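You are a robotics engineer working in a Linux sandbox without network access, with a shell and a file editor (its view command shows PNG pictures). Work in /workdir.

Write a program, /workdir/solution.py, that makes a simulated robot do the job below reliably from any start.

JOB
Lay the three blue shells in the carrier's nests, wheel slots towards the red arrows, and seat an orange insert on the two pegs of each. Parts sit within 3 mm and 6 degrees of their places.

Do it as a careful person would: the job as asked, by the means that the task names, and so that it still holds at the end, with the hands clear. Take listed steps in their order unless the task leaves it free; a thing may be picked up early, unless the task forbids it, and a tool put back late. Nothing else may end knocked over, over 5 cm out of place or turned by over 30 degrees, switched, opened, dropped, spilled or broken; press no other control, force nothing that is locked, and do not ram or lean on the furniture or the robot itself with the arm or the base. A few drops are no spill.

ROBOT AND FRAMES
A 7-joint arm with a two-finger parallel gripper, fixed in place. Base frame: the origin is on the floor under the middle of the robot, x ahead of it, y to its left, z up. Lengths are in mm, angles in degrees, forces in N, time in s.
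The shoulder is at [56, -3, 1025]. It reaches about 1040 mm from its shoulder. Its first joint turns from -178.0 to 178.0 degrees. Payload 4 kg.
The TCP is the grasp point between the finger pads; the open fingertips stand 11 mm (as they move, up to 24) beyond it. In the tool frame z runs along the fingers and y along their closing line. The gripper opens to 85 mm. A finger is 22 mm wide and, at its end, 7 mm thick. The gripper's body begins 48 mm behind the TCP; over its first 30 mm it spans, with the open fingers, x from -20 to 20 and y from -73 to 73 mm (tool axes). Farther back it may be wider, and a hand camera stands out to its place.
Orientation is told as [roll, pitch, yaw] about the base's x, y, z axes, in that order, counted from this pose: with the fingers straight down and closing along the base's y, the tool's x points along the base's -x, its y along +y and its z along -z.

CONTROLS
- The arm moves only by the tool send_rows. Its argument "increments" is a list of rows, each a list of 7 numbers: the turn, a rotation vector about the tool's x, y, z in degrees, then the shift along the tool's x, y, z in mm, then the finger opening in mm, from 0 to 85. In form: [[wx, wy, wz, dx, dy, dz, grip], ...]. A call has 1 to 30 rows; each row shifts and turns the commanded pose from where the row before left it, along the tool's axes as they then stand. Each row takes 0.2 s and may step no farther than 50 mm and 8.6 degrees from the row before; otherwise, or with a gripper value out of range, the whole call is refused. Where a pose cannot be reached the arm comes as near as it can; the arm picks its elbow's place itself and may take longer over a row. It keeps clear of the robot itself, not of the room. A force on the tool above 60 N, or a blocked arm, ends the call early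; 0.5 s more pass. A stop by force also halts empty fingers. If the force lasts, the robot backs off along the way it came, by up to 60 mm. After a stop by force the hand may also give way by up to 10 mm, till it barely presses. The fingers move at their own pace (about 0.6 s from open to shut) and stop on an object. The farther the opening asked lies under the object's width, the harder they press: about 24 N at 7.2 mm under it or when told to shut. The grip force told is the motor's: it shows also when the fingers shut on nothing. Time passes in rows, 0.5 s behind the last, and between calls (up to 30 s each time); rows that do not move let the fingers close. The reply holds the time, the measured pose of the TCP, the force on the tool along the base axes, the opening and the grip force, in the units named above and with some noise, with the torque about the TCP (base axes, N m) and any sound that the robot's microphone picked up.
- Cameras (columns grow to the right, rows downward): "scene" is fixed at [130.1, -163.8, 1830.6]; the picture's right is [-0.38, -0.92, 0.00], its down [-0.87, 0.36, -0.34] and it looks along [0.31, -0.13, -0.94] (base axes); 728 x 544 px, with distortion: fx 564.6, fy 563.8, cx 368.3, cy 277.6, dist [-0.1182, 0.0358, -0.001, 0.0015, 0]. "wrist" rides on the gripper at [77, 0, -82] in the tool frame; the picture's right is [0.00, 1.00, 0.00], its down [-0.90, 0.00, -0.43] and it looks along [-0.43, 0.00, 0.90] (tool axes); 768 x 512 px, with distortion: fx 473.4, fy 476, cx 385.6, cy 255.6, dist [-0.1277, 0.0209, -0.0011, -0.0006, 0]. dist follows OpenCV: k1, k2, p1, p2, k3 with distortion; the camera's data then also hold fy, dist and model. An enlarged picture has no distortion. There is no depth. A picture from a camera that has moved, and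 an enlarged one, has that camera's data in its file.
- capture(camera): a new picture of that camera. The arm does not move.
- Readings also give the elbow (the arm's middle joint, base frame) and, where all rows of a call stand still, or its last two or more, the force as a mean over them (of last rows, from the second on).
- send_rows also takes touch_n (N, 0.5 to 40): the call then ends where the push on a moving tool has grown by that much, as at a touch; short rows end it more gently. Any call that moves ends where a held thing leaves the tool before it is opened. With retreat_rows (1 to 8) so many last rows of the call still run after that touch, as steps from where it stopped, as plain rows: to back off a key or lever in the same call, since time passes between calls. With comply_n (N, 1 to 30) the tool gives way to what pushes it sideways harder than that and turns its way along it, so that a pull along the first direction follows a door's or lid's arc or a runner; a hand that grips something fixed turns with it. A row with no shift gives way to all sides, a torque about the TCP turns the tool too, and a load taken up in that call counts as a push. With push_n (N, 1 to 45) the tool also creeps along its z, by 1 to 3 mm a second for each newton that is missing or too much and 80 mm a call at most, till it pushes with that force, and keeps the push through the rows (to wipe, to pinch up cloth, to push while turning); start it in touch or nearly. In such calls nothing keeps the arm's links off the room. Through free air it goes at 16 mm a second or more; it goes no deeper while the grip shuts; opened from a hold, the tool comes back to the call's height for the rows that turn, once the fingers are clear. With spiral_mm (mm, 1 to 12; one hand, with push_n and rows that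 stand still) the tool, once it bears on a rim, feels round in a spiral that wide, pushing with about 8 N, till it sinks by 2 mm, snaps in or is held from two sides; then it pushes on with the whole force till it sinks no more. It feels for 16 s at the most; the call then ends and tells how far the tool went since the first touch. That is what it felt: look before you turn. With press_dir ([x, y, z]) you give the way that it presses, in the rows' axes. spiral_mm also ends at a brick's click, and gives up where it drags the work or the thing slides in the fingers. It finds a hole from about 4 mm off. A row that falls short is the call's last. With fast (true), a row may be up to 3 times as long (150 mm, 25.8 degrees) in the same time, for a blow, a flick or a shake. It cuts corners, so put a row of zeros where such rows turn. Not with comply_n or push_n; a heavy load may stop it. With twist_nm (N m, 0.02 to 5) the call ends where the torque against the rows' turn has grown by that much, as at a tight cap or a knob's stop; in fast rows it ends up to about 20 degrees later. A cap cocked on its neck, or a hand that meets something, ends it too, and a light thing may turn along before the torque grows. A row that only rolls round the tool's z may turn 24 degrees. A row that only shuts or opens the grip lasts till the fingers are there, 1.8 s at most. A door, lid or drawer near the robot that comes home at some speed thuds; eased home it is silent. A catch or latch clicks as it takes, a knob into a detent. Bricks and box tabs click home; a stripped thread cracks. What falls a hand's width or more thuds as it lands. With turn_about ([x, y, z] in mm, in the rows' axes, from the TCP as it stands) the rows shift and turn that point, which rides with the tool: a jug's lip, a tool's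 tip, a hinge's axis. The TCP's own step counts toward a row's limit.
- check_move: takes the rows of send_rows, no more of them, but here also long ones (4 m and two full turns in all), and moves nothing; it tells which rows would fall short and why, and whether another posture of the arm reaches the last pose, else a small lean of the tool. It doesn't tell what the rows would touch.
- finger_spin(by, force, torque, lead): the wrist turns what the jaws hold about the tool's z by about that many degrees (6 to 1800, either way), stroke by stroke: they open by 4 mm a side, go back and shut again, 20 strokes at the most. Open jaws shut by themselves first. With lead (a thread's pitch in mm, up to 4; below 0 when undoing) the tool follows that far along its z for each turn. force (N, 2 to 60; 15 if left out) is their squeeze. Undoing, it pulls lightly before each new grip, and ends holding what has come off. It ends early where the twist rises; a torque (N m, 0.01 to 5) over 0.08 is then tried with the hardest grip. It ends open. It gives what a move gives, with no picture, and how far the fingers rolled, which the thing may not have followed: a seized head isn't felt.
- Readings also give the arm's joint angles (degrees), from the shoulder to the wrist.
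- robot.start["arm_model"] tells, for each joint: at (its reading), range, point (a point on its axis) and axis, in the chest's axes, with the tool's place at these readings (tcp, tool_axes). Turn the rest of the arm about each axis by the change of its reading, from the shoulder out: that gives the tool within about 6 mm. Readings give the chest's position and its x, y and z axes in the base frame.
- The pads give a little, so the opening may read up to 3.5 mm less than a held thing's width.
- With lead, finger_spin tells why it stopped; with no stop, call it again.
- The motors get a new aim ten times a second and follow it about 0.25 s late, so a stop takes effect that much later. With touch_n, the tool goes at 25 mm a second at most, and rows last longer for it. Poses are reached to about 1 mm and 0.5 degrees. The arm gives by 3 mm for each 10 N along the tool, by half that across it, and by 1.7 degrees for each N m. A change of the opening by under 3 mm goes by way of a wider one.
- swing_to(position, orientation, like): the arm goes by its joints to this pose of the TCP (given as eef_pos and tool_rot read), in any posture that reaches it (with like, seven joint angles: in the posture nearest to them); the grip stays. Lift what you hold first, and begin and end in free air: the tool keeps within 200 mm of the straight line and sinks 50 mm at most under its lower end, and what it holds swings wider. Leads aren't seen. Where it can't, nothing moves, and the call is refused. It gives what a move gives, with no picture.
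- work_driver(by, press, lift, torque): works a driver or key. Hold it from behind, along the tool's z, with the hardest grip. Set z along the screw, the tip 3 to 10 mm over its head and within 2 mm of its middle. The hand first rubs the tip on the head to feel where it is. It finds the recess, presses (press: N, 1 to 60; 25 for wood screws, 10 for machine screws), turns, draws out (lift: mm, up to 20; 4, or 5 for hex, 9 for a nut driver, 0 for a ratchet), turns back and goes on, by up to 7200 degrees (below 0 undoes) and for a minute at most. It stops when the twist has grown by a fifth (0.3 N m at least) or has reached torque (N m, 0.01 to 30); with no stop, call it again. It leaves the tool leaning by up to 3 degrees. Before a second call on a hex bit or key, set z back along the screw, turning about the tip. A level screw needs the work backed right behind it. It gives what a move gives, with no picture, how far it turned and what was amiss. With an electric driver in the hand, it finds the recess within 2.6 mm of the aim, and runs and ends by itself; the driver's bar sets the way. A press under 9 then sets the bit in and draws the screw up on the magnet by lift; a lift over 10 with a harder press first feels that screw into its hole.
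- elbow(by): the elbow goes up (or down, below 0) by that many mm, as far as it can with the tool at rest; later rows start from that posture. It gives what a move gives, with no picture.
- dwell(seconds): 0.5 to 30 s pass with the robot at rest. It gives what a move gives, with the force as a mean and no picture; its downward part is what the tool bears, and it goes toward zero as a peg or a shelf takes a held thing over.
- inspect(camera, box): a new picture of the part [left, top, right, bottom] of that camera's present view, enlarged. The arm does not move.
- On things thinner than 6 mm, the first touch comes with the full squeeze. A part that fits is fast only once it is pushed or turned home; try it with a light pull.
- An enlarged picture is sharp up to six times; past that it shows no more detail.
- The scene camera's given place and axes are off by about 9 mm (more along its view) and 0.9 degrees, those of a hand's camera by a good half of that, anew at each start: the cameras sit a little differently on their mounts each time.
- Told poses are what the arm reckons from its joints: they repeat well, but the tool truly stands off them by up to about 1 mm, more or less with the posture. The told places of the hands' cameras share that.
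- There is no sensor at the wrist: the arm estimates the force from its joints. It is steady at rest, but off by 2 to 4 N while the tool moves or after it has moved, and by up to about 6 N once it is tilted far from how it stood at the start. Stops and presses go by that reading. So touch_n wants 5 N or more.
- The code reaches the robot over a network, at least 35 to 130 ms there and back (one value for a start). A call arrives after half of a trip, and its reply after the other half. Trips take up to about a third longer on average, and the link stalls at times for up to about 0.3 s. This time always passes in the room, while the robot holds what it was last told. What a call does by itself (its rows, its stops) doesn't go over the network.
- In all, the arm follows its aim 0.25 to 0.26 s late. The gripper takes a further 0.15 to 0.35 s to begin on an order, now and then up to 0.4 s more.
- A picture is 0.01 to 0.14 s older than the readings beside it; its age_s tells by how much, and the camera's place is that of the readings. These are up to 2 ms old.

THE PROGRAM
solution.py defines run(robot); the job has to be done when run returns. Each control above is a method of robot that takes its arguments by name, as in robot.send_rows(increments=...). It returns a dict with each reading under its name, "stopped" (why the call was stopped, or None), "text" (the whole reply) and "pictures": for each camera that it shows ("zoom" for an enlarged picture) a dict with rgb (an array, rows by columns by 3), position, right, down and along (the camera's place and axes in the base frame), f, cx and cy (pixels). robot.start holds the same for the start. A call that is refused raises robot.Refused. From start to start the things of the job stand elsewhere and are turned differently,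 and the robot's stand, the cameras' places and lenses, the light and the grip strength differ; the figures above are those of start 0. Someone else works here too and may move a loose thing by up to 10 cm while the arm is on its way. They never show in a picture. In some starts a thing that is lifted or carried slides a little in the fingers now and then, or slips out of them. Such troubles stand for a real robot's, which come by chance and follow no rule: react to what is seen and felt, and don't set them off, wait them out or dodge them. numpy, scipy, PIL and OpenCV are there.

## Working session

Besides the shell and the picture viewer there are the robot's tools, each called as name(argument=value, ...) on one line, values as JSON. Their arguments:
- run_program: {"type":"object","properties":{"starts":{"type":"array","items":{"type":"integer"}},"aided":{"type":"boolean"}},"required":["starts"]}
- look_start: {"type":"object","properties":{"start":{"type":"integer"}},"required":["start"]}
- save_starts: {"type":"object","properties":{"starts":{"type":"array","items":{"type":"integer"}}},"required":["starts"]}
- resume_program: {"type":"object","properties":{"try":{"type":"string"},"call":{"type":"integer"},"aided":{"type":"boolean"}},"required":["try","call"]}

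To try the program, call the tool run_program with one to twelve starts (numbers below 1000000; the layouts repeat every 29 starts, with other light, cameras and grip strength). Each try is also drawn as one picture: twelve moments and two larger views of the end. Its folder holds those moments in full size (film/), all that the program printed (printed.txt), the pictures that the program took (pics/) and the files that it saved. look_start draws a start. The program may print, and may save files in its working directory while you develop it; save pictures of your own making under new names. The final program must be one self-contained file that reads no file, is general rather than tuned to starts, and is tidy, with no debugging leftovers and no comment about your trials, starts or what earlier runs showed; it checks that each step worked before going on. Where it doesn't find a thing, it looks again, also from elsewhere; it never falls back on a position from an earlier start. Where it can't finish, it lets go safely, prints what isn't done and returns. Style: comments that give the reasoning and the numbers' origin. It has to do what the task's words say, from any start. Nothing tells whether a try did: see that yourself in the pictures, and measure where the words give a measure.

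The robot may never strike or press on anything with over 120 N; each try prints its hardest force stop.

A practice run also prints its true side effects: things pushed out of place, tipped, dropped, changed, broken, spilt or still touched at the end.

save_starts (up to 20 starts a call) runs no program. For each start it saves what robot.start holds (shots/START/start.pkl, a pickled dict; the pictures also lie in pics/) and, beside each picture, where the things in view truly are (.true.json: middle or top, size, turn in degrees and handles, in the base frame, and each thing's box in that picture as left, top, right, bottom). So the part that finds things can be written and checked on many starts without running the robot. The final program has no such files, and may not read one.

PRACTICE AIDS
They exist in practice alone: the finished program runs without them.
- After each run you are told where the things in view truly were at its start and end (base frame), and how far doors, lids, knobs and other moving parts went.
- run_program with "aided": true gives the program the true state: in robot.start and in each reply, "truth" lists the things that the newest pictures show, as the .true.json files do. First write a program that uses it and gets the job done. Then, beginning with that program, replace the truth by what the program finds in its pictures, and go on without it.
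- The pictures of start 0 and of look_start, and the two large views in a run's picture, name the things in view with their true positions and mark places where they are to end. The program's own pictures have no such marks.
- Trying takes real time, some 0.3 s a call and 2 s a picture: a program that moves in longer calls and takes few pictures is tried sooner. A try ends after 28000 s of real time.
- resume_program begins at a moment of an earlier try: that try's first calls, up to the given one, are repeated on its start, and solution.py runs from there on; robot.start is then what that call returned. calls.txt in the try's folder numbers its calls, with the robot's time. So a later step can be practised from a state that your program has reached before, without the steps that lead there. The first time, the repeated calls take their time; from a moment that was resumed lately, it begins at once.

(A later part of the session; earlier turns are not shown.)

View /tmp/a.png

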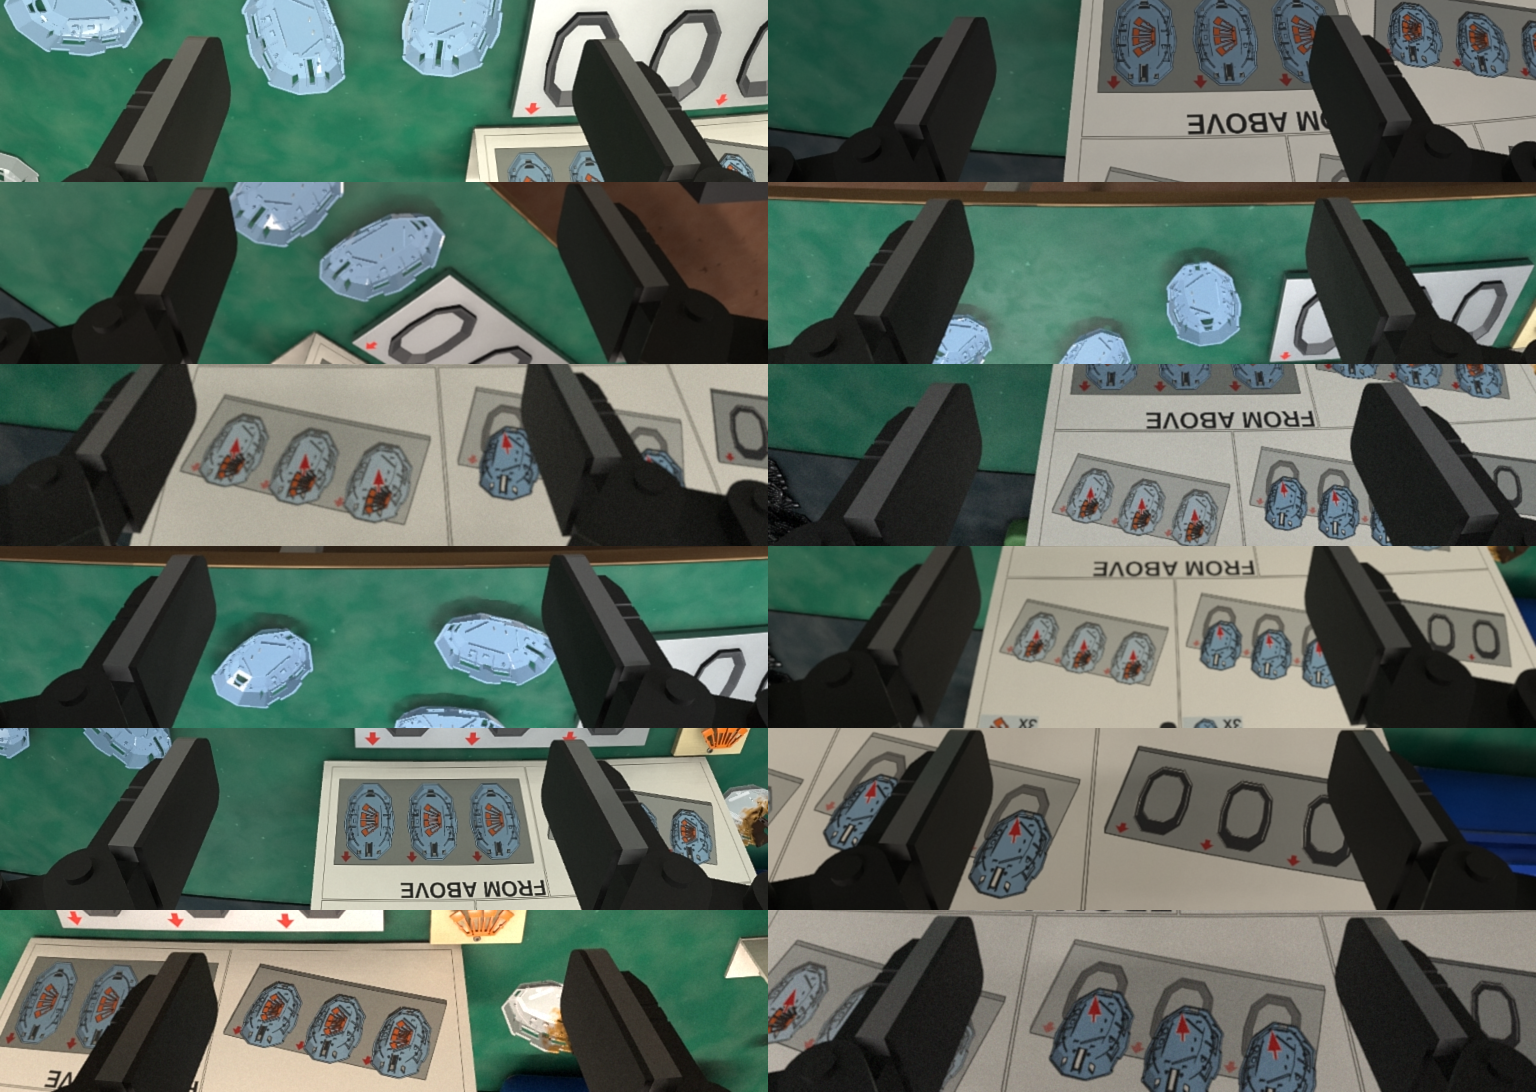

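```bash
cd /workdir; cat > dev/base.py <<'EOF'
import numpy as np, cv2, pickle
from scipy.spatial.transform import Rotation as Rot
R0=np.diag([-1.,1.,-1.])
def rot_of(rpy): return Rot.from_euler('xyz',rpy,degrees=True).as_matrix()@R0
def down(yaw,pitch=0,roll=0): return rot_of([roll,pitch,yaw])
class Arm:
    def __init__(s,robot):
        s.r=robot; s.last=robot.start; s.p=np.array(s.last['eef_pos'],float); s.a=np.array(s.last['tool_rot'],float); s.g=s.last['opening'] if s.last['opening']<84 else 85
    def rows(s,p,a,g,step=45,turn=8):
        d=np.array(p,float)-s.p; da=np.array(a,float)-s.a
        n=int(max(1,np.ceil(np.linalg.norm(d)/step),np.ceil(np.linalg.norm(da)/turn)))
        out=[];Rc=rot_of(s.a)
        for i in range(n):
            Rn=rot_of(s.a+da*(i+1)/n)
            out.append([*map(float,Rot.from_matrix(Rc.T@Rn).as_rotvec(degrees=True)),*map(float,Rc.T@d/n),float(g)])
            Rc=Rn
        return out
    def go(s,p,a=None,g=None,step=45,still=0,**kw):
        a=s.a if a is None else np.array(a,float)
        g=s.g if g is None else g
        rows=s.rows(p,a,g,step)+[[0,0,0,0,0,0,float(g)]]*still
        for i in range(0,len(rows),30):
            s.last=s.r.send_rows(increments=rows[i:i+30],**kw)
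            if s.last['stopped']: break
        s.g=g
        if s.last['stopped']:
            s.p=np.array(s.last['eef_pos'],float); s.a=a
        else: s.p=np.array(p,float); s.a=a
        L=s.last
        print('go',np.round(p,1),a,'->',L['eef_pos'],L['tool_rot'],'F',L['ft_force'],'op',L['opening'],L['grip_force'],L['stopped'],'t',L['time'],L['joint angles'])
        return s.last
    def snap(s,name,cam='wrist',box=None):
        r=s.r.capture(camera=cam) if box is None else s.r.inspect(camera=cam,box=box)
        pickle.dump(r,open(name+'.pkl','wb'))
        return r
    def look(s,name,pt,dist,yaw=0,pitch=25.5,roll=0,zoom=None):
        R=down(yaw,pitch,roll)
        al=R@np.array([-0.43,0,0.903]); c=np.array(pt)-al*dist
        s.go(c-R@np.array([77,0,-82.]),[roll,pitch,yaw],still=4)
        s.snap(name)
        if zoom: s.snap(name+'z',box=[384-384/zoom,256-256/zoom,384+384/zoom,256+256/zoom])
EOF
cat dev/base.py > solution.py; cat >> solution.py <<'EOF'
def run(robot):
    a=Arm(robot)
    S=[476,-425,774]
    a.look('sa',S,200,0,25,zoom=1.8)
    for i in range(5):
        r=robot.capture(camera='wrist'); w=r['pictures']['wrist']; print(r['eef_pos'],r['tool_rot'],w['position'],w['along'],w['right']); print(r['text'] if i==0 else '')
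        robot.dwell(seconds=0.5)
    k=0
    for yaw,pitch in [(0,0),(0,-25),(50,-5),(100,25),(100,0),(100,-30),(145,0),(190,10),(190,-25),(235,-5),(280,0),(280,-30)]:
        a.look(f's{k:02d}',S,200,yaw,pitch,zoom=1.8); k+=1
    a.go([476,-425,900],[0,0,280]); a.go([460,-75,900],[0,0,270])
    C=[490,-75,774]; k=0
    for yaw,pitch,d in [(270,0,260),(270,25,240),(270,-20,220),(90,-20,220),(90,25,240),(90,0,260),(45,0,260),(0,0,260),(0,-20,220),(0,20,240)]:
        a.look(f'c{k:02d}',C,d,yaw,pitch); k+=1
    I=[438,156,780]; k=0
    a.go([438,100,900],[0,0,30])
    for yaw,pitch,d in [(30,0,170),(30,-30,160),(90,25,170),(90,0,170),(90,-35,160),(180,20,170),(180,-10,170),(270,25,170),(270,0,170),(270,-35,160)]:
        a.look(f'i{k:02d}',I,d,yaw,pitch,zoom=3.5); k+=1
    a.go([438,100,900],[0,0,200]);a.go([440,-200,900],[0,0,180]); a.go([560,-500,900],[0,0,180])
    for g in [85,70,55,40,30,20,10,0]:
        a.go([590,-500,800],g=g,still=5)
        a.snap(f'f{g}')
        a.go([590,-500,787 if g<60 else 781])
        r=a.go([590,-500,765],step=1,touch_n=6)
        r=robot.dwell(seconds=0.5); print(g,r['eef_pos'],r['ft_force'],r['opening'])
        a.go([590,-500,800])
EOF
```

```text
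(no output)
```

run_program(starts=[0], aided=true)

```text
start 0: the program crashed; ended at 3 s after 4 calls; force stops 0; side effects: none; picture: runs/004_start0/film.png
truly, at the start (base frame, mm): blue mouse shell middle [452.0, -296.0, 774.0], turned -7.0 degrees; orange button insert middle [438.0, 156.0, 780.0], turned -82.0 degrees; blue mouse shell middle [476.0, -425.0, 774.0], turned 9.0 degrees; orange button insert middle [499.0, 150.0, 779.0], turned -97.0 degrees; blue mouse shell middle [458.0, -622.0, 774.0], turned 96.0 degrees; orange button insert middle [562.0, 160.0, 780.0], turned -89.0 degrees; shell carrier middle [505.0, -75.0, 769.0], turned -90.0 degrees
truly, at the end (base frame, mm): blue mouse shell middle [452.0, -296.0, 774.0], turned -7.0 degrees; orange button insert middle [438.0, 156.0, 780.0], turned -82.0 degrees; blue mouse shell middle [476.0, -425.0, 774.0], turned 9.0 degrees; orange button insert middle [499.0, 150.0, 779.0], turned -97.0 degrees; blue mouse shell middle [458.0, -622.0, 774.0], turned 96.0 degrees; orange button insert middle [562.0, 160.0, 780.0], turned -89.0 degrees; shell carrier middle [505.0, -75.0, 769.0], turned -90.0 degrees; leaflet middle [677.0, -50.0, 902.0], turned -90.0 degrees; button insert middle [851.0, -676.0, 768.0], turned -2.0 degrees; button insert middle [862.0, -672.0, 771.0], turned -179.0 degrees
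go [ 509.5 -425.   867.2] [ 0. 25.  0.] -> [509.2, -425.3, 866.9] [-0.1, 25.1, -0.1] F [-0.5, 1.3, 2.2] op 85.1 0.1 None t 3.1 [-35.6, 74.1, 6.3, 14.5, 10.0, 111.2, -139.7]
Traceback (most recent call last):
  File "solution.py", line 47, in run
    r=robot.capture(camera='wrist'); w=r['pictures']['wrist']; print(r['eef_pos'],r['tool_rot'],w['position'],w['along'],w['right']); print(r['text'] if i==0 else '')
                                                                     ~^^^^^^^^^^^
KeyError: 'eef_pos'
```

```bash
cd /workdir; python3 -c "
import pickle,json
import numpy as np
for s in range(29):
    t=json.load(open(f'shots/{s}/pics/000_scene.true.json'))
    out=[]
    for o in t['things']:
        if o['name']=='blue mouse shell':
            c=np.array(o['centre'][:2])-[60,0]; az=np.degrees(np.arctan2(c[1],c[0]))
            out.append((int(np.linalg.norm(c)),int((o['yaw']-az+180)%360-180)))
    print(s,sorted(out))
"
sed -i 's/S=\[476,-425,774\]/S=[452,-296,774]/; s/r=robot.capture(camera=.wrist.); w=r\[.pictures.\]\[.wrist.\]; print(r\[.eef_pos.\],r\[.tool_rot.\],w\[.position.\],w\[.along.\],w\[.right.\]); print(r\[.text.\] if i==0 else ..)/w=robot.capture(camera="wrist")["pictures"]["wrist"]; r=robot.dwell(seconds=0.5); print(r["eef_pos"],r["tool_rot"],w["position"],w["along"],w["right"],r["joint angles"])/; s/a.go(\[476,-425,900\]/a.go([452,-296,900]/; s/560,-500,900/590,-350,900/; s/590,-500/590,-350/g' solution.py; tail -32 solution.py | head -12
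```

```text
0 [(491, 30), (594, 54), (738, 153)]
1 [(549, 41), (659, -135), (796, -1)]
2 [(481, 21), (548, 41), (671, -137)]
3 [(545, -127), (708, 19), (822, -168)]
4 [(589, -129), (659, -162), (769, 157)]
5 [(481, 41), (550, 46), (683, 136)]
6 [(431, 110), (557, -61), (634, -166)]
7 [(497, 38), (539, 46), (696, 67)]
8 [(555, 22), (706, 75), (834, 121)]
9 [(510, 34), (626, 59), (713, 124)]
10 [(630, 147), (659, 119), (809, -59)]
11 [(457, -123), (619, 106), (699, 176)]
12 [(578, 36), (706, 42), (831, 70)]
13 [(572, 13), (657, 35), (756, 41)]
14 [(575, 50), (663, -147), (742, -163)]
15 [(479, 0), (604, 58), (668, 33)]
16 [(523, 31), (640, 38), (782, 85)]
17 [(515, 32), (626, 43), (737, 169)]
18 [(592, 22), (631, 29), (740, -157)]
19 [(543, 25), (694, 133), (716, 107)]
20 [(484, 23), (548, -139), (712, -157)]
21 [(567, 30), (699, 136), (756, -51)]
22 [(507, 26), (624, 36), (786, -49)]
23 [(453, 24), (604, 52), (718, -13)]
24 [(585, -124), (647, 45), (759, -128)]
25 [(589, -105), (661, -132), (788, 119)]
26 [(580, -140), (636, -120), (827, -22)]
27 [(524, 27), (587, 41), (716, -90)]
28 [(440, 151), (605, 106), (658, -104)]
    def look(s,name,pt,dist,yaw=0,pitch=25.5,roll=0,zoom=None):
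        R=down(yaw,pitch,roll)
        al=R@np.array([-0.43,0,0.903]); c=np.array(pt)-al*dist
        s.go(c-R@np.array([77,0,-82.]),[roll,pitch,yaw],still=4)
        s.snap(name)
        if zoom: s.snap(name+'z',box=[384-384/zoom,256-256/zoom,384+384/zoom,256+256/zoom])
def run(robot):
    a=Arm(robot)
    S=[452,-296,774]
    a.look('sa',S,200,0,25,zoom=1.8)
    for i in range(5):
        w=robot.capture(camera="wrist")["pictures"]["wrist"]; r=robot.dwell(seconds=0.5); print(r["eef_pos"],r["tool_rot"],w["position"],w["along"],w["right"],r["joint angles"])
```

run_program(starts=[0], aided=true)

```text
start 0: the program ran to its end; ended at 171 s after 158 calls; force stops 0; side effects: none; picture: runs/005_start0/film.png
truly, at the start (base frame, mm): blue mouse shell middle [452.0, -296.0, 774.0], turned -7.0 degrees; orange button insert middle [438.0, 156.0, 780.0], turned -82.0 degrees; blue mouse shell middle [476.0, -425.0, 774.0], turned 9.0 degrees; orange button insert middle [499.0, 150.0, 779.0], turned -97.0 degrees; blue mouse shell middle [458.0, -622.0, 774.0], turned 96.0 degrees; orange button insert middle [562.0, 160.0, 780.0], turned -89.0 degrees; shell carrier middle [505.0, -75.0, 769.0], turned -90.0 degrees
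truly, at the end (base frame, mm): orange button insert middle [438.0, 156.0, 780.0], turned -82.0 degrees; blue mouse shell middle [476.0, -425.0, 774.0], turned 9.0 degrees; orange button insert middle [499.0, 150.0, 779.0], turned -97.0 degrees; blue mouse shell middle [458.0, -622.0, 774.0], turned 96.0 degrees; orange button insert middle [562.0, 160.0, 780.0], turned -89.0 degrees; shell carrier middle [505.0, -75.0, 769.0], turned -90.0 degrees; leaflet middle [677.0, -50.0, 902.0], turned -90.0 degrees; button insert middle [851.0, -676.0, 768.0], turned -2.0 degrees; button insert middle [862.0, -672.0, 771.0], turned -179.0 degrees; mouse shell middle [898.0, -58.0, 808.0], turned 105.0 degrees; mouse shell middle [933.0, -82.0, 783.0], turned 80.0 degrees; mouse shell middle [868.0, -11.0, 793.0], turned 107.0 degrees; button insert middle [856.0, -704.0, 780.0], turned 133.0 degrees; button insert middle [887.0, -680.0, 776.0], turned -21.0 degrees; hand press middle [1041.0, -307.0, 963.0], turned 90.0 degrees; button insert middle [860.0, -708.0, 775.0], turned 56.0 degrees
 None t 152.8 [-44.4, 60.5, -26.7, 58.5, 25.3, 66.1, 19.5]
go [ 590 -350  787] [  0.   0. 180.] -> [589.9, -350.6, 787.0] [0.0, 0.0, 179.9] F [0.1, 0.1, 0.8] op 20.0 0.1 None t 153.6 [-44.3, 61.4, -26.3, 59.1, 25.5, 64.6, 19.3]
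go [ 590 -350  765] [  0.   0. 180.] -> [589.6, -350.6, 784.3] [0.0, -0.1, 179.8] F [0.1, 1.0, 1.1] op 20.0 0.1 stopped in row 8: the force on the tool changed by as much as was asked; the commanded pose now lies on the row's line, as far along as the tool got t 155.8 [-44.3, 61.6, -26.2, 59.1, 25.5, 64.4, 19.3]
20 [589.8, -350.7, 784.3] [-0.1, 0.9, 0.8] 20.0
go [ 590 -350  800] [  0.   0. 180.] -> [590.1, -349.3, 799.2] [-0.1, 0.0, 179.9] F [0.4, 0.9, 0.8] op 20.0 0.0 None t 157.7 [-44.2, 60.4, -26.3, 58.7, 25.0, 65.9, 19.5]
go [ 590 -350  800] [  0.   0. 180.] -> [590.1, -349.7, 799.7] [-0.1, 0.0, 179.9] F [0.7, 0.1, 0.9] op 9.9 0.2 None t 159.8 [-44.2, 60.4, -26.3, 58.6, 24.9, 66.0, 19.6]
go [ 590 -350  787] [  0.   0. 180.] -> [590.8, -349.9, 787.5] [0.0, 0.0, 179.9] F [0.6, -0.3, 1.1] op 9.9 0.0 None t 160.6 [-44.1, 61.3, -26.0, 58.9, 25.1, 64.7, 19.5]
go [ 590 -350  765] [  0.   0. 180.] -> [589.8, -350.0, 784.4] [-0.1, -0.1, 179.9] F [0.6, 0.6, 1.3] op 9.9 0.0 stopped in row 7: the force on the tool changed by as much as was asked; the commanded pose now lies on the row's line, as far along as the tool got t 162.6 [-44.1, 61.5, -25.8, 59.1, 25.1, 64.3, 19.4]
10 [590.0, -350.0, 784.4] [1.1, 0.3, 0.6] 9.9
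go [ 590 -350  800] [  0.   0. 180.] -> [590.5, -349.9, 799.4] [-0.1, 0.0, 179.9] F [-0.1, 1.1, 0.5] op 9.9 0.1 None t 164.4 [-44.1, 60.5, -26.0, 58.5, 24.7, 65.9, 19.8]
go [ 590 -350  800] [  0.   0. 180.] -> [590.6, -349.9, 799.4] [0.0, 0.0, 179.9] F [0.1, 1.0, 0.8] op 0.0 18.7 None t 166.6 [-44.1, 60.5, -26.0, 58.5, 24.7, 65.9, 19.8]
go [ 590 -350  787] [  0.   0. 180.] -> [590.3, -350.1, 786.9] [0.0, 0.0, 179.9] F [-0.6, 0.9, 1.6] op 0.0 18.0 None t 167.4 [-44.0, 61.3, -25.6, 59.1, 24.8, 64.5, 19.6]
go [ 590 -350  765] [  0.   0. 180.] -> [590.0, -349.8, 783.7] [-0.1, -0.1, 179.9] F [-0.3, 1.0, 2.4] op 0.0 18.4 stopped in row 8: the force on the tool changed by as much as was asked; the commanded pose now lies on the row's line, as far along as the tool got t 169.4 [-44.0, 61.5, -25.5, 59.1, 24.8, 64.2, 19.6]
0 [590.2, -349.9, 783.8] [-0.1, 0.5, 1.5] 0.0
go [ 590 -350  800] [  0.   0. 180.] -> [590.9, -350.0, 800.3] [0.0, 0.0, 179.9] F [-0.6, -0.5, 0.8] op 0.0 18.8 None t 171.2 [-44.0, 60.3, -25.7, 58.4, 24.3, 66.0, 20.0]
```

```bash
cd /workdir; head -8 runs/005_start0/printed.txt | cut -c1-220; sed -n 8,45p runs/005_start0/printed.txt | cut -c1-220 | awk '{print}' | sed 's/ F \[[^]]*\] op[^t]*//' | head -40; grep -E '^[0-9]+ \[' runs/005_start0/printed.txt
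```

```text
go [ 485.5 -296.   867.2] [ 0. 25.  0.] -> [485.5, -295.7, 867.3] [-0.1, 24.9, -0.1] F [0.1, 1.9, 1.0] op 85.1 0.1 None t 2.6 [-27.0, 54.0, 2.5, 59.2, 9.7, 88.9, -153.3]
[485.5, -295.7, 867.4] [-0.1, 24.9, -0.1] [ 449.6 -295.4  973.8] [ 0.0099 -0.0025 -1.    ] [-1.0e-04  1.0e+00 -2.5e-03] [-27.0, 54.0, 2.5, 59.2, 9.7, 88.9, -153.2]
[485.5, -295.7, 867.4] [-0.1, 24.9, -0.1] [ 449.6 -295.4  973.8] [ 0.0099 -0.0025 -1.    ] [-1.0e-04  1.0e+00 -2.5e-03] [-27.0, 54.0, 2.5, 59.2, 9.7, 88.9, -153.2]
[485.5, -295.7, 867.4] [-0.1, 24.9, -0.1] [ 449.6 -295.4  973.8] [ 0.0099 -0.0025 -1.    ] [-1.0e-04  1.0e+00 -2.5e-03] [-27.0, 54.0, 2.5, 59.2, 9.7, 88.9, -153.2]
[485.5, -295.7, 867.4] [-0.1, 24.9, -0.1] [ 449.6 -295.4  973.8] [ 0.0099 -0.0025 -1.    ] [-1.0e-04  1.0e+00 -2.5e-03] [-27.0, 54.0, 2.5, 59.2, 9.7, 88.9, -153.2]
[485.5, -295.7, 867.4] [-0.1, 24.9, -0.1] [ 449.6 -295.4  973.8] [ 0.0099 -0.0025 -1.    ] [-2.0e-04  1.0e+00 -2.5e-03] [-27.0, 54.0, 2.5, 59.2, 9.7, 88.9, -153.2]
go [ 443.  -296.   872.6] [0. 0. 0.] -> [442.6, -296.6, 872.3] [-0.3, 0.0, 0.1] F [-1.4, -1.3, -0.7] op 85.1 0.0 None t 15.8 [-39.5, 34.0, -2.6, 93.8, 2.1, 52.1, -143.8]
go [ 402.2 -296.   859.6] [  0. -25.   0.] -> [401.6, -296.1, 859.6] [-0.2, -25.0, 0.1] F [0.3, -0.7, 1.1] op 85.1 0.0 None t 18.0 [-75.1, 29.8, -27.8, 118.9, -18.5, 19.4, -110.8]
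go [ 402.2 -296.   859.6] [  0. -25.   0.] -> [401.6, -296.1, 859.6] [-0.2, -25.0, 0.1]t 18.0 [-75.1, 29.8, -27.8, 118.9, -18.5, 19.4, -110.8]
go [ 440.7 -309.5  871.4] [ 0. -5. 50.] -> [440.4, -310.0, 870.9] [0.2, -5.0, 49.7]t 20.9 [-56.0, 37.2, -21.7, 91.6, 9.8, 53.6, -97.7]
go [ 446.2 -263.   867.2] [  0.  25. 100.] -> [446.0, -262.8, 867.4] [0.1, 25.2, 100.0]t 24.0 [-29.6, 28.7, -12.7, 114.4, 52.1, 36.4, -103.6]
go [ 453.6 -304.9  872.6] [  0.   0. 100.] -> [453.1, -304.7, 872.4] [0.0, 0.1, 100.0]t 26.2 [-59.8, 41.0, -36.6, 90.0, 27.6, 58.2, -64.9]
go [ 461.9 -352.2  854.9] [  0. -30. 100.] -> [461.4, -351.9, 854.8] [0.0, -29.8, 100.1]t 28.5 [-62.4, 65.6, -38.7, 48.7, 14.8, 95.9, -44.8]
go [ 459.4 -301.2  872.6] [  0.   0. 145.] -> [458.5, -300.3, 872.3] [0.2, 0.2, 145.1]t 31.4 [-64.4, 45.0, -47.8, 89.4, 36.6, 62.0, -27.6]
go [ 443.9 -297.4  872.7] [  0.  10. 190.] -> [443.9, -297.7, 872.3] [0.2, 9.8, -170.0]t 34.1 [-79.4, 47.6, -62.7, 99.3, 45.0, 54.0, 12.4]
go [ 501.1 -287.3  859.6] [  0. -25. 190.] -> [501.0, -287.3, 859.7] [0.2, -24.9, -170.1]t 36.5 [-42.5, 61.9, -45.7, 59.1, 46.7, 97.6, 12.2]
go [ 462.1 -281.6  871.4] [  0.  -5. 235.] -> [462.3, -281.3, 871.1] [0.1, -5.1, -125.1]t 39.4 [-66.0, 52.2, -63.9, 90.9, 53.4, 72.5, 45.7]
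go [ 450.4 -287.1  872.6] [  0.   0. 280.] -> [450.5, -287.2, 872.6] [-0.1, -0.2, -80.1]t 42.0 [-73.8, 58.5, -75.5, 92.0, 58.2, 76.7, 89.6]
go [ 442.1 -239.8  854.9] [  0. -30. 280.] -> [441.9, -239.7, 854.7] [0.1, -30.0, -80.2]t 44.3 [-51.3, 43.0, -55.5, 118.7, 81.0, 63.9, 46.3]
go [ 452 -296  900] [  0.   0. 280.] -> [451.8, -295.5, 900.3] [-0.2, -0.1, -80.1]t 45.9 [-74.1, 56.7, -76.7, 88.5, 55.9, 80.0, 92.7]
go [460 -75 900] [  0.   0. 270.] -> [459.7, -74.6, 899.5] [-0.1, -0.6, -90.2]t 47.4 [-54.7, 47.0, -75.6, 105.3, 49.7, 69.6, 52.5]
go [490.  -40.2 926.8] [  0.   0. 270.] -> [490.0, -40.1, 926.3] [-0.1, -0.3, -90.2]t 49.2 [-47.7, 46.3, -75.1, 98.2, 46.9, 73.8, 51.9]
go [ 490.  -108.2  907.2] [  0.  25. 270.] -> [490.4, -108.1, 906.8] [0.0, 25.0, -90.1]t 51.4 [-66.8, 63.6, -82.6, 90.0, 39.2, 75.7, 74.5]
go [490.  -18.6 877.6] [  0. -20. 270.] -> [489.4, -18.1, 877.0] [-0.4, -20.0, -90.0]t 54.0 [-24.8, 46.2, -59.9, 102.0, 58.0, 76.8, 32.9]
go [ 490.  -131.4  877.6] [  0. -20.  90.] -> [489.7, -131.3, 877.2] [0.3, -20.0, 90.0]t 60.0 [-47.7, 40.1, -30.6, 92.0, 1.0, 60.1, -68.5]
go [490.  -41.8 907.2] [ 0. 25. 90.] -> [490.1, -41.0, 906.7] [-0.1, 24.9, 89.8]t 62.6 [3.4, 29.5, -11.8, 102.0, 34.8, 60.7, -124.7]
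go [ 490.  -109.8  926.8] [ 0.  0. 90.] -> [490.1, -110.0, 926.8] [0.2, -0.1, 90.1]t 64.8 [-28.4, 27.0, -20.1, 96.7, 10.5, 58.4, -85.2]
go [465.4 -99.6 926.8] [ 0.  0. 45.] -> [465.3, -99.5, 925.9] [0.0, 0.0, 45.1]t 67.4 [-21.6, 22.7, -10.4, 102.2, 4.8, 55.4, -125.7]
go [455.2 -75.  926.8] [0. 0. 0.] -> [455.4, -74.4, 926.4] [0.0, 0.1, -0.1]t 70.1 [-10.2, 20.5, 0.9, 105.2, -0.4, 54.5, -168.8]
go [433.6 -75.  877.6] [  0. -20.   0.] -> [433.7, -74.7, 877.7] [-0.1, -19.9, 0.1]t 72.2 [-18.1, 14.7, -2.8, 132.1, -18.0, 14.6, -147.7]
go [511.5 -75.  909.6] [ 0. 20.  0.] -> [511.3, -74.8, 908.7] [0.0, 19.9, -0.1]t 74.9 [-1.8, 41.8, 11.2, 74.9, -3.6, 83.5, -167.6]
go [438 100 900] [ 0.  0. 30.] -> [437.4, 100.4, 900.0] [-0.3, 0.3, 30.2]t 76.5 [15.2, 21.6, 0.3, 109.5, 0.3, 49.1, -164.9]
go [441.4 158.  851.5] [ 0.  0. 30.] -> [440.7, 157.9, 850.9] [-0.1, 0.3, 30.1]t 78.2 [29.7, 28.8, 10.2, 109.4, -7.0, 42.7, -165.5]
go [417.1 143.9 838.2] [  0. -30.  30.] -> [416.7, 144.0, 837.9] [-0.1, -29.7, 30.0]t 81.0 [-8.0, 26.7, -31.9, 143.4, -26.1, -17.9, -140.6]
go [438.  189.8 843.2] [ 0. 25. 90.] -> [438.2, 190.4, 843.1] [0.0, 25.1, 90.0]t 84.7 [46.3, 40.5, 9.7, 94.6, 15.0, 62.0, -137.1]
go [438.  159.9 851.5] [ 0.  0. 90.] -> [437.9, 160.2, 851.5] [0.1, 0.2, 90.1]t 86.9 [22.7, 28.5, -0.4, 109.5, 0.5, 42.1, -113.2]
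go [438.  126.9 835.9] [  0. -35.  90.] -> [438.0, 127.5, 835.8] [0.0, -34.6, 90.1]t 89.4 [-29.8, 39.6, -31.8, 117.6, -28.0, 33.1, -61.7]
go [409.9 156.  845.9] [  0.  20. 180.] -> [409.4, 156.8, 845.0] [0.0, 19.9, -179.8]t 93.7 [30.8, 21.0, -2.0, 132.6, 50.2, 14.6, -80.0]
go [446.6 156.  851.1] [  0. -10. 180.] -> [446.6, 156.6, 850.5] [0.2, -10.1, -180.0]t 96.2 [-1.8, 39.7, -33.5, 97.7, 19.1, 58.7, -38.5]
go [438.  122.2 843.2] [  0.  25. 270.] -> [438.0, 122.9, 842.9] [0.1, 25.0, -90.0]t 100.2 [-44.3, 54.2, -70.6, 116.4, 42.0, 40.1, 45.1]
go [438.  152.1 851.5] [  0.   0. 270.] -> [438.3, 152.4, 851.3] [-0.2, 0.2, -89.8]t 102.5 [-15.4, 42.4, -57.6, 108.7, 44.0, 54.5, 26.9]
go [438.  185.1 835.9] [  0. -35. 270.] -> [437.9, 185.8, 835.1] [-0.2, -35.0, -89.7]t 105.0 [21.3, 54.2, -40.1, 88.3, 49.3, 87.1, 12.1]
go [438 100 900] [  0.   0. 200.] -> [438.6, 100.3, 900.1] [-0.2, -0.2, -160.3]t 107.6 [-15.2, 27.7, -41.4, 108.3, 22.5, 52.6, -17.2]
go [ 440 -200  900] [  0.   0. 180.] -> [440.9, -198.9, 899.4] [-0.1, -0.2, -179.8]t 110.3 [-51.4, 30.5, -34.6, 101.4, 20.6, 54.8, 8.6]
go [ 590 -350  900] [  0.   0. 180.] -> [589.7, -350.1, 899.7] [-0.1, -0.2, -179.8]t 112.7 [-44.5, 55.1, -30.1, 51.2, 24.8, 79.0, 21.3]
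go [ 590 -350  800] [  0.   0. 180.] -> [589.9, -349.9, 799.3] [-0.1, -0.2, -179.7]t 114.8 [-44.6, 60.8, -27.5, 58.3, 26.1, 66.5, 19.5]
85 [589.8, -349.4, 771.0] [-0.8, 1.4, 1.1] 85.1
70 [590.1, -350.3, 776.4] [-0.6, -0.1, 0.7] 70.4
55 [590.4, -350.3, 780.0] [0.9, 0.5, 0.0] 55.2
40 [589.7, -350.2, 782.5] [0.3, 0.5, 1.4] 40.0
30 [590.6, -349.6, 783.6] [-1.0, 0.9, 0.8] 29.9
20 [589.8, -350.7, 784.3] [-0.1, 0.9, 0.8] 20.0
10 [590.0, -350.0, 784.4] [1.1, 0.3, 0.6] 9.9
0 [590.2, -349.9, 783.8] [-0.1, 0.5, 1.5] 0.0
```

```bash
cd /workdir; cat > dev/geo.py <<'EOF'
import numpy as np, cv2, pickle, glob, os
from scipy.spatial.transform import Rotation as Rot
from scipy.optimize import least_squares
def load(f):
    r=pickle.load(open(f,'rb')); return list(r['pictures'].values())[0]
class Cam:
    def __init__(s,w,x=np.zeros(6)):
        s.w=w; s.rgb=w['rgb']
        R=np.array([w['right'],w['down'],w['along']]).T; U,_,V=np.linalg.svd(R); s.Rt=U@V; s.pt=np.array(w['position'],float)
        s.K=np.array([[w['f'],0,w['cx']],[0,w.get('fy',w['f']),w['cy']],[0,0,1.]]); s.d=np.array(w.get('dist',np.zeros(5)),float)
        s.set(x)
    def set(s,x):
        s.R=s.Rt@Rot.from_rotvec(x[3:6],degrees=True).as_matrix(); s.p=s.pt+s.Rt@x[:3]; return s
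    def norm(s,uv):
        return cv2.undistortPointsIter(np.array(uv,float).reshape(-1,1,2),s.K,s.d,None,None,(3,30,1e-9)).reshape(-1,2)
    def ray(s,uv):
        n=s.norm(uv); d=np.c_[n,np.ones(len(n))]@s.R.T; return d/np.linalg.norm(d,axis=1)[:,None]
    def proj(s,P):
        q=(np.array(P,float).reshape(-1,3)-s.p)@s.R; x=q[:,0]/q[:,2]; y=q[:,1]/q[:,2]; r=x*x+y*y; k1,k2,p1,p2,k3=s.d
        a=1+r*(k1+r*(k2+r*k3))
        return np.c_[s.K[0,0]*(x*a+2*p1*x*y+p2*(r+2*x*x))+s.K[0,2], s.K[1,1]*(y*a+p1*(r+2*y*y)+2*p2*x*y)+s.K[1,2]]
    def onz(s,uv,z):
        d=s.ray(uv); return s.p+d*((z-s.p[2])/d[:,2])[:,None]
    def ortho(s,O,ex,ey,xr,yr,res):
        xs=np.arange(xr[0],xr[1],res); ys=np.arange(yr[0],yr[1],res); X,Y=np.meshgrid(xs,ys)
        P=np.array(O)+X.reshape(-1,1)*np.array(ex)+Y.reshape(-1,1)*np.array(ey); uv=s.proj(P).astype(np.float32)
        return cv2.remap(s.rgb,uv[:,0].reshape(X.shape),uv[:,1].reshape(X.shape),cv2.INTER_CUBIC)
EOF
cat > dev/ba0.py <<'EOF'
import sys; sys.path.insert(0,'dev')
from geo import *
fs=sorted(f for f in glob.glob('runs/005_start0/[sci]*.pkl') if 'z.pkl' not in f)
cams=[Cam(load(f)) for f in fs]
sift=cv2.SIFT_create(contrastThreshold=0.01)
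# features found in table-plane rectified views, so that slanted views match
F=[]
for c in cams:
    g=cv2.cvtColor(c.rgb,cv2.COLOR_RGB2GRAY); m=np.full(g.shape,255,np.uint8); m[360:,:235]=0; m[360:,570:]=0
    k,d=sift.detectAndCompute(g,m); F.append((np.array([q.pt for q in k]),d))
M=[]
bf=cv2.BFMatcher()
def err(ci,cj,ni,nj):
    a=ni@ci.R.T; b=nj@cj.R.T; t=cj.p-ci.p
    n1=np.cross(t,a); n2=np.cross(t,b); e=np.sum(n1*b,1)
    return 473*e/np.sqrt(np.sum(n1**2,1)+np.sum(n2**2,1))
for i in range(len(cams)):
    for j in range(i):
        if np.linalg.norm(cams[i].p-cams[j].p)<30: continue
        mm=[(a.queryIdx,a.trainIdx) for a,b in bf.knnMatch(F[i][1],F[j][1],k=2) if a.distance<0.7*b.distance]
        if len(mm)<8: continue
        mm=np.array(mm); ni=np.c_[cams[i].norm(F[i][0][mm[:,0]]),np.ones(len(mm))]; nj=np.c_[cams[j].norm(F[j][0][mm[:,1]]),np.ones(len(mm))]
        ok=abs(err(cams[i],cams[j],ni,nj))<25
        if ok.sum()>=8: M.append((i,j,ni[ok],nj[ok]))
print(len(M),sum(len(m[2]) for m in M))
def res(x,sel=None):
    for c in cams:c.set(x)
    return np.concatenate([err(cams[i],cams[j],a,b) for i,j,a,b in M if sel is None or (fs[i].split('/')[-1][0] in sel and fs[j].split('/')[-1][0] in sel)])
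for sel in [None,'s','c','i']:
    x=np.zeros(6)
    for sc in [5,2,0.7,0.4]:
        r=least_squares(res,x,loss='cauchy',f_scale=sc,args=(sel,)); x=r.x
    print(sel,np.round(x,3),np.median(abs(r.fun)),len(r.fun))
    if sel is None: np.save('dev/x0.npy',x)
EOF
python3 dev/ba0.py
```

```text
178 5693
None [-3.682 -2.635  5.643  0.637 -0.177 -0.658] 1.15353910206457 5693
s [ -6.207  -3.663 -24.433   0.465   0.301  -0.939] 0.8317676230922835 1724
c [-4.181 -2.658  1.555  0.606 -0.054 -1.447] 0.8026868482484731 2966
i [-4.4350e+00 -3.9070e+00  2.9472e+01 -5.0000e-03  2.5000e-01 -1.0630e+00] 0.8857913954101784 310
```

```bash
cd /workdir; cat > dev/chk.py <<'EOF'
import sys,re; sys.path.insert(0,'dev')
from geo import *
from base import rot_of
L=[l for l in open('runs/005_start0/printed.txt') if l.startswith('go')]
P=[(np.array(eval(re.search(r'-> (\[.*?\])',l)[1])),eval(re.search(r'-> \[.*?\] (\[.*?\])',l)[1])) for l in L]
for f in sorted(glob.glob('runs/005_start0/[sc]??.pkl')):
    c=Cam(load(f))
    best=min(P,key=lambda q:np.linalg.norm(q[0]+rot_of(q[1])@[77,0,-82]-c.p)+100*np.linalg.norm(rot_of(q[1])[:,1]-c.R[:,0]))
    R=rot_of(best[1]); print(f[-7:],np.round(R.T@(c.p-best[0]),2),np.round(R.T@c.R[:,2],4),np.round(R.T@c.R[:,0],4))
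EOF
python3 dev/chk.py; python3 -c "
import sys; sys.path.insert(0,'dev')
from geo import *
ims=[load(f'runs/005_start0/{n}.pkl')['rgb'][:,:,::-1] for n in ['s05z','s11z','s01z','s08z']]
cv2.imwrite('/tmp/a.png',np.vstack([np.hstack(ims[:2]),np.hstack(ims[2:])]))"
```

```text
c00.pkl [ 76.87  -0.71 -81.4 ] [-0.431   0.0018  0.9024] [ 0.002  1.    -0.001]
c01.pkl [ 77.23  -0.36 -81.39] [-4.320e-01 -1.000e-04  9.019e-01] [1.4e-03 1.0e+00 7.0e-04]
c02.pkl [ 76.83  -0.17 -81.28] [-4.316e-01  5.000e-04  9.020e-01] [ 5.e-04  1.e+00 -4.e-04]
c03.pkl [ 76.8    0.33 -81.37] [-0.4287  0.001   0.9035] [ 1.4e-03  1.0e+00 -5.0e-04]
c04.pkl [ 76.87   0.63 -81.51] [-0.4295  0.      0.903 ] [1.e-03 1.e+00 5.e-04]
c05.pkl [ 76.56   0.52 -81.33] [-4.285e-01 -7.000e-04  9.035e-01] [7.0e-04 1.0e+00 1.1e-03]
c06.pkl [ 77.29   0.35 -81.5 ] [-0.43   -0.0016  0.9028] [4.e-04 1.e+00 2.e-03]
c07.pkl [ 77.34  -0.13 -81.27] [-4.307e-01 -2.000e-04  9.025e-01] [0.0016 1.     0.001 ]
c08.pkl [ 77.32   0.23 -81.38] [-4.302e-01 -3.000e-04  9.027e-01] [1.2e-03 1.0e+00 9.0e-04]
c09.pkl [ 7.724e+01  2.000e-02 -8.116e+01] [-0.4306 -0.0011  0.9025] [8.0e-04 1.0e+00 1.6e-03]
s00.pkl [ 7.75e+01  1.00e-02 -8.14e+01] [-4.318e-01 -6.000e-04  9.020e-01] [6.e-04 1.e+00 9.e-04]
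s01.pkl [ 77.3    0.1  -81.73] [-4.300e-01 -2.000e-04  9.028e-01] [0.0024 1.     0.0014]
s02.pkl [ 76.95   0.71 -81.41] [-0.4297 -0.001   0.903 ] [8.0e-04 1.0e+00 1.5e-03]
s03.pkl [ 76.5    0.45 -81.37] [-4.295e-01 -2.000e-04  9.031e-01] [8.e-04 1.e+00 6.e-04]
s04.pkl [ 76.73   0.41 -81.27] [-4.284e-01  6.000e-04  9.036e-01] [ 1.1e-03  1.0e+00 -2.0e-04]
s05.pkl [ 76.71   0.27 -81.38] [-0.4299  0.0014  0.9029] [ 1.6e-03  1.0e+00 -8.0e-04]
s06.pkl [ 7.668e+01  3.000e-02 -8.113e+01] [-4.303e-01  4.000e-04  9.027e-01] [ 9.e-04  1.e+00 -0.e+00]
s07.pkl [ 76.09  -0.62 -81.64] [-0.4295  0.0022  0.9031] [ 7.e-04  1.e+00 -2.e-03]
s08.pkl [ 76.52  -0.52 -81.17] [-0.4307  0.0012  0.9025] [ 7.e-04  1.e+00 -1.e-03]
s09.pkl [ 76.68  -0.7  -81.54] [-0.4308  0.002   0.9025] [ 0.0021  1.     -0.0012]
s10.pkl [ 77.22  -0.42 -81.37] [-4.312e-01 -5.000e-04  9.022e-01] [3.e-04 1.e+00 7.e-04]
s11.pkl [ 77.16  -0.46 -81.5 ] [-4.312e-01  6.000e-04  9.023e-01] [ 8.e-04  1.e+00 -3.e-04]
saz.pkl [ 77.36   0.1  -81.39] [-4.299e-01 -9.000e-04  9.029e-01] [6.0e-04 1.0e+00 1.3e-03]
```

View /tmp/a.png

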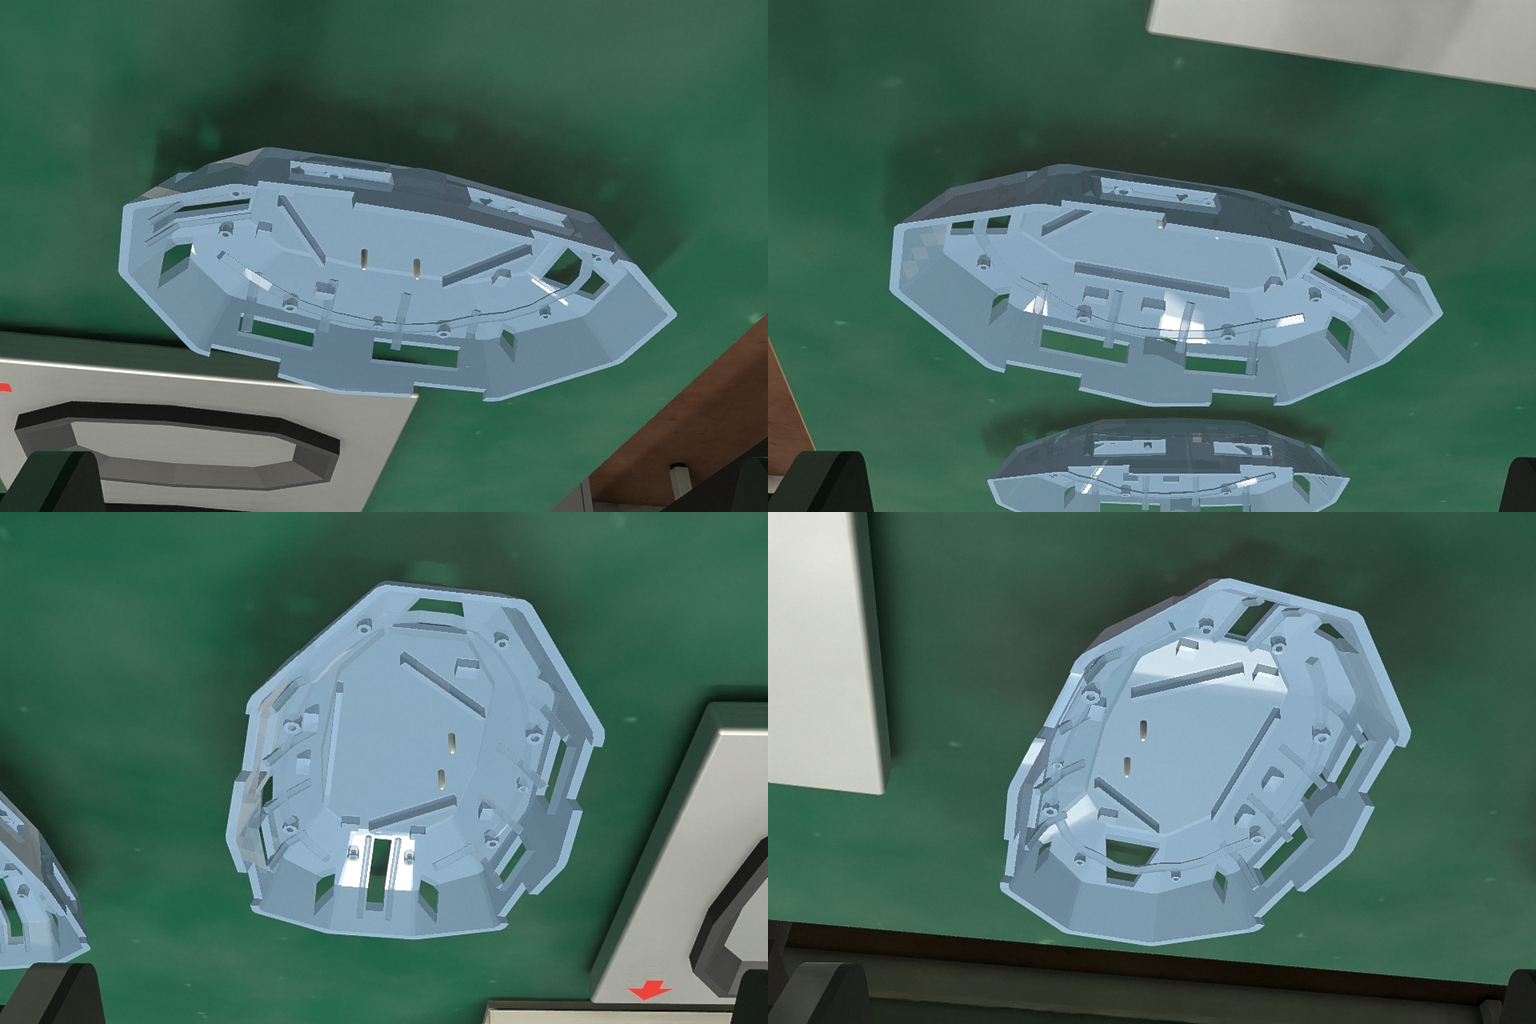

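```bash
cd /workdir; cat > dev/ba1.py <<'EOF'
exec(open('dev/ba0.py').read().split('def res(x')[0])
from scipy.sparse import lil_matrix
N=len(cams)
def setall(x):
    for k,c in enumerate(cams):
        c.set(x[:6]); e=x[6+6*k:12+6*k]
        c.p=c.p+e[:3]; c.R=Rot.from_rotvec(e[3:],degrees=True).as_matrix()@c.R
def res(x,sc):
    setall(x)
    r=np.concatenate([err(cams[i],cams[j],a,b) for i,j,a,b in M])
    r=np.sign(r)*sc*np.sqrt(np.log1p((r/sc)**2))/0.5
    return np.r_[r,(x[6:].reshape(-1,6)/[.5,.5,.5,.1,.1,.1]).ravel()]
n=sum(len(m[2]) for m in M); S=lil_matrix((n+6*N,6+6*N)); o=0
for i,j,a,b in M:
    S[o:o+len(a),:6]=1; S[o:o+len(a),6+6*i:12+6*i]=1; S[o:o+len(a),6+6*j:12+6*j]=1; o+=len(a)
for k in range(6*N): S[n+k,6+k]=1
x=np.zeros(6+6*N); x[:6]=np.load('dev/x0.npy')
for sc in [3,1,0.5]:
    r=least_squares(res,x,args=(sc,),max_nfev=15); x=r.x
    setall(x); e=np.concatenate([err(cams[i],cams[j],a,b) for i,j,a,b in M]); print(np.round(x[:6],3),np.median(abs(e)))
for k in range(N): print(fs[k][-7:],np.round(x[6+6*k:12+6*k],2),sum(len(m[2]) for m in M if k in m[:2]))
pickle.dump((fs,x),open('dev/ba1.pkl','wb'))
EOF
time python3 dev/ba1.py
```

```text
178 5693
[-3.339 -2.144  6.006  0.744 -0.289 -0.605] 0.6718023169539172
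[-3.591 -2.52   5.196  0.613 -0.217 -0.423] 0.5187415049915312
[-3.582 -3.104  5.476  0.51  -0.218 -0.384] 0.5026986030465127
c00.pkl [ 3.22  0.36  1.45 -0.01  0.84  0.03] 861
c01.pkl [ 0.5   0.23  0.98 -0.03  0.07 -0.05] 830
c02.pkl [-0.08 -0.28 -0.42  0.02  0.18  0.11] 511
c03.pkl [ 0.22 -0.27 -0.57 -0.03 -0.27  0.11] 490
c04.pkl [-3.77  0.12 -1.79 -0.03 -0.8   0.09] 699
c05.pkl [-0.8   0.41 -0.73 -0.11 -0.23  0.06] 954
c06.pkl [-0.13  0.22 -0.52  0.02 -0.    0.04] 470
c07.pkl [0.38 0.14 0.25 0.09 0.17 0.01] 692
c08.pkl [-0.06  0.04 -0.09 -0.    0.06 -0.03] 694
c09.pkl [-0.29  0.22 -0.65  0.08 -0.09 -0.1 ] 323
i00.pkl [-0.01 -0.08 -0.22 -0.08 -0.09  0.03] 129
i01.pkl [ 0.36 -0.06 -0.25 -0.    0.01  0.02] 10
i02.pkl [ 0.71 -0.43 -0.1   0.05  0.19 -0.06] 101
i03.pkl [ 0.54 -0.2   0.15  0.01  0.09  0.05] 117
i04.pkl [-0.81 -0.21 -0.03  0.05 -0.17 -0.39] 38
i05.pkl [-0.13  0.08  0.26 -0.01  0.04 -0.03] 105
i06.pkl [-0.01  0.34  0.02 -0.   -0.    0.06] 39
i07.pkl [-0.45  0.1   0.7   0.01 -0.23 -0.07] 89
i08.pkl [-0.6   0.15  0.04  0.01 -0.08  0.09] 125
i09.pkl [-0.3  -0.17 -0.24  0.02  0.   -0.05] 11
s00.pkl [-0.49 -0.37 -0.18  0.16 -0.11 -0.03] 484
s01.pkl [-0.18 -0.63  0.05  0.08 -0.1   0.03] 269
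s02.pkl [ 0.12 -0.33  0.14  0.13  0.03 -0.03] 320
s03.pkl [ 0.67  0.15 -0.41 -0.02  0.3  -0.13] 395
s04.pkl [ 0.67  0.3   0.22  0.03  0.2  -0.04] 360
s05.pkl [ 0.51 -0.14  0.56  0.01  0.06  0.03] 143
s06.pkl [ 0.31  0.54  0.46 -0.13  0.08  0.02] 239
s07.pkl [ 0.22  0.9   0.32 -0.3  -0.06 -0.05] 409
s08.pkl [ 0.01  0.14  0.17  0.   -0.01  0.1 ] 149
s09.pkl [-0.38 -0.13  0.34 -0.06 -0.11 -0.03] 263
s10.pkl [-0.75 -0.42  0.62  0.1  -0.26 -0.02] 461
s11.pkl [ 0.23 -0.22 -0.06 -0.07  0.15 -0.03] 196
/sa.pkl [ 0.57 -0.52 -0.49  0.18  0.22 -0.18] 410
real	1m38.576s
user	1m51.159s
sys	0m0.580s
```

```bash
cd /workdir; cat >> dev/geo.py <<'EOF'
X0=np.array([-3.6,-2.7,5.5,0.6,-0.2,-0.5])
def grid(im,xr,yr,res,step=10):
    im=np.ascontiguousarray(im[:,:,::-1]); ov=im.copy()
    for x in np.arange(np.ceil(xr[0]/step)*step,xr[1],step):
        u=int(round((x-xr[0])/res)); cv2.line(ov,(u,0),(u,im.shape[0]),(0,0,255) if x==0 else (0,255,255),1); cv2.putText(im,'%g'%x,(u+2,12),0,0.4,(255,255,255),1);cv2.putText(ov,'%g'%x,(u+2,12),0,0.4,(255,255,255),1)
    for y in np.arange(np.ceil(yr[0]/step)*step,yr[1],step):
        v=int(round((y-yr[0])/res)); cv2.line(ov,(0,v),(im.shape[1],v),(0,0,255) if y==0 else (0,255,255),1); cv2.putText(im,'%g'%y,(2,v-2),0,0.4,(255,255,255),1);cv2.putText(ov,'%g'%y,(2,v-2),0,0.4,(255,255,255),1)
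    return cv2.addWeighted(im,0.7,ov,0.3,0)
def axes(yaw):
    a=np.radians(yaw); return np.array([np.cos(a),np.sin(a),0]),np.array([-np.sin(a),np.cos(a),0])
EOF
python3 -c "
import sys; sys.path.insert(0,'dev')
from geo import *
ex,ey=axes(-7)
c=Cam(load('runs/005_start0/saz.pkl'),X0)
xr,yr=(-70,70),(-45,45)
a=grid(c.ortho([452,-296,788],ex,ey,xr,yr,0.125),xr,yr,0.125)
c=Cam(load('runs/005_start0/s03z.pkl'),X0)
b=grid(c.ortho([452,-296,762],ex,ey,xr,yr,0.125),xr,yr,0.125)
cv2.imwrite('/tmp/a.png',np.vstack([a,b]))"
```

```text
(no output)
```

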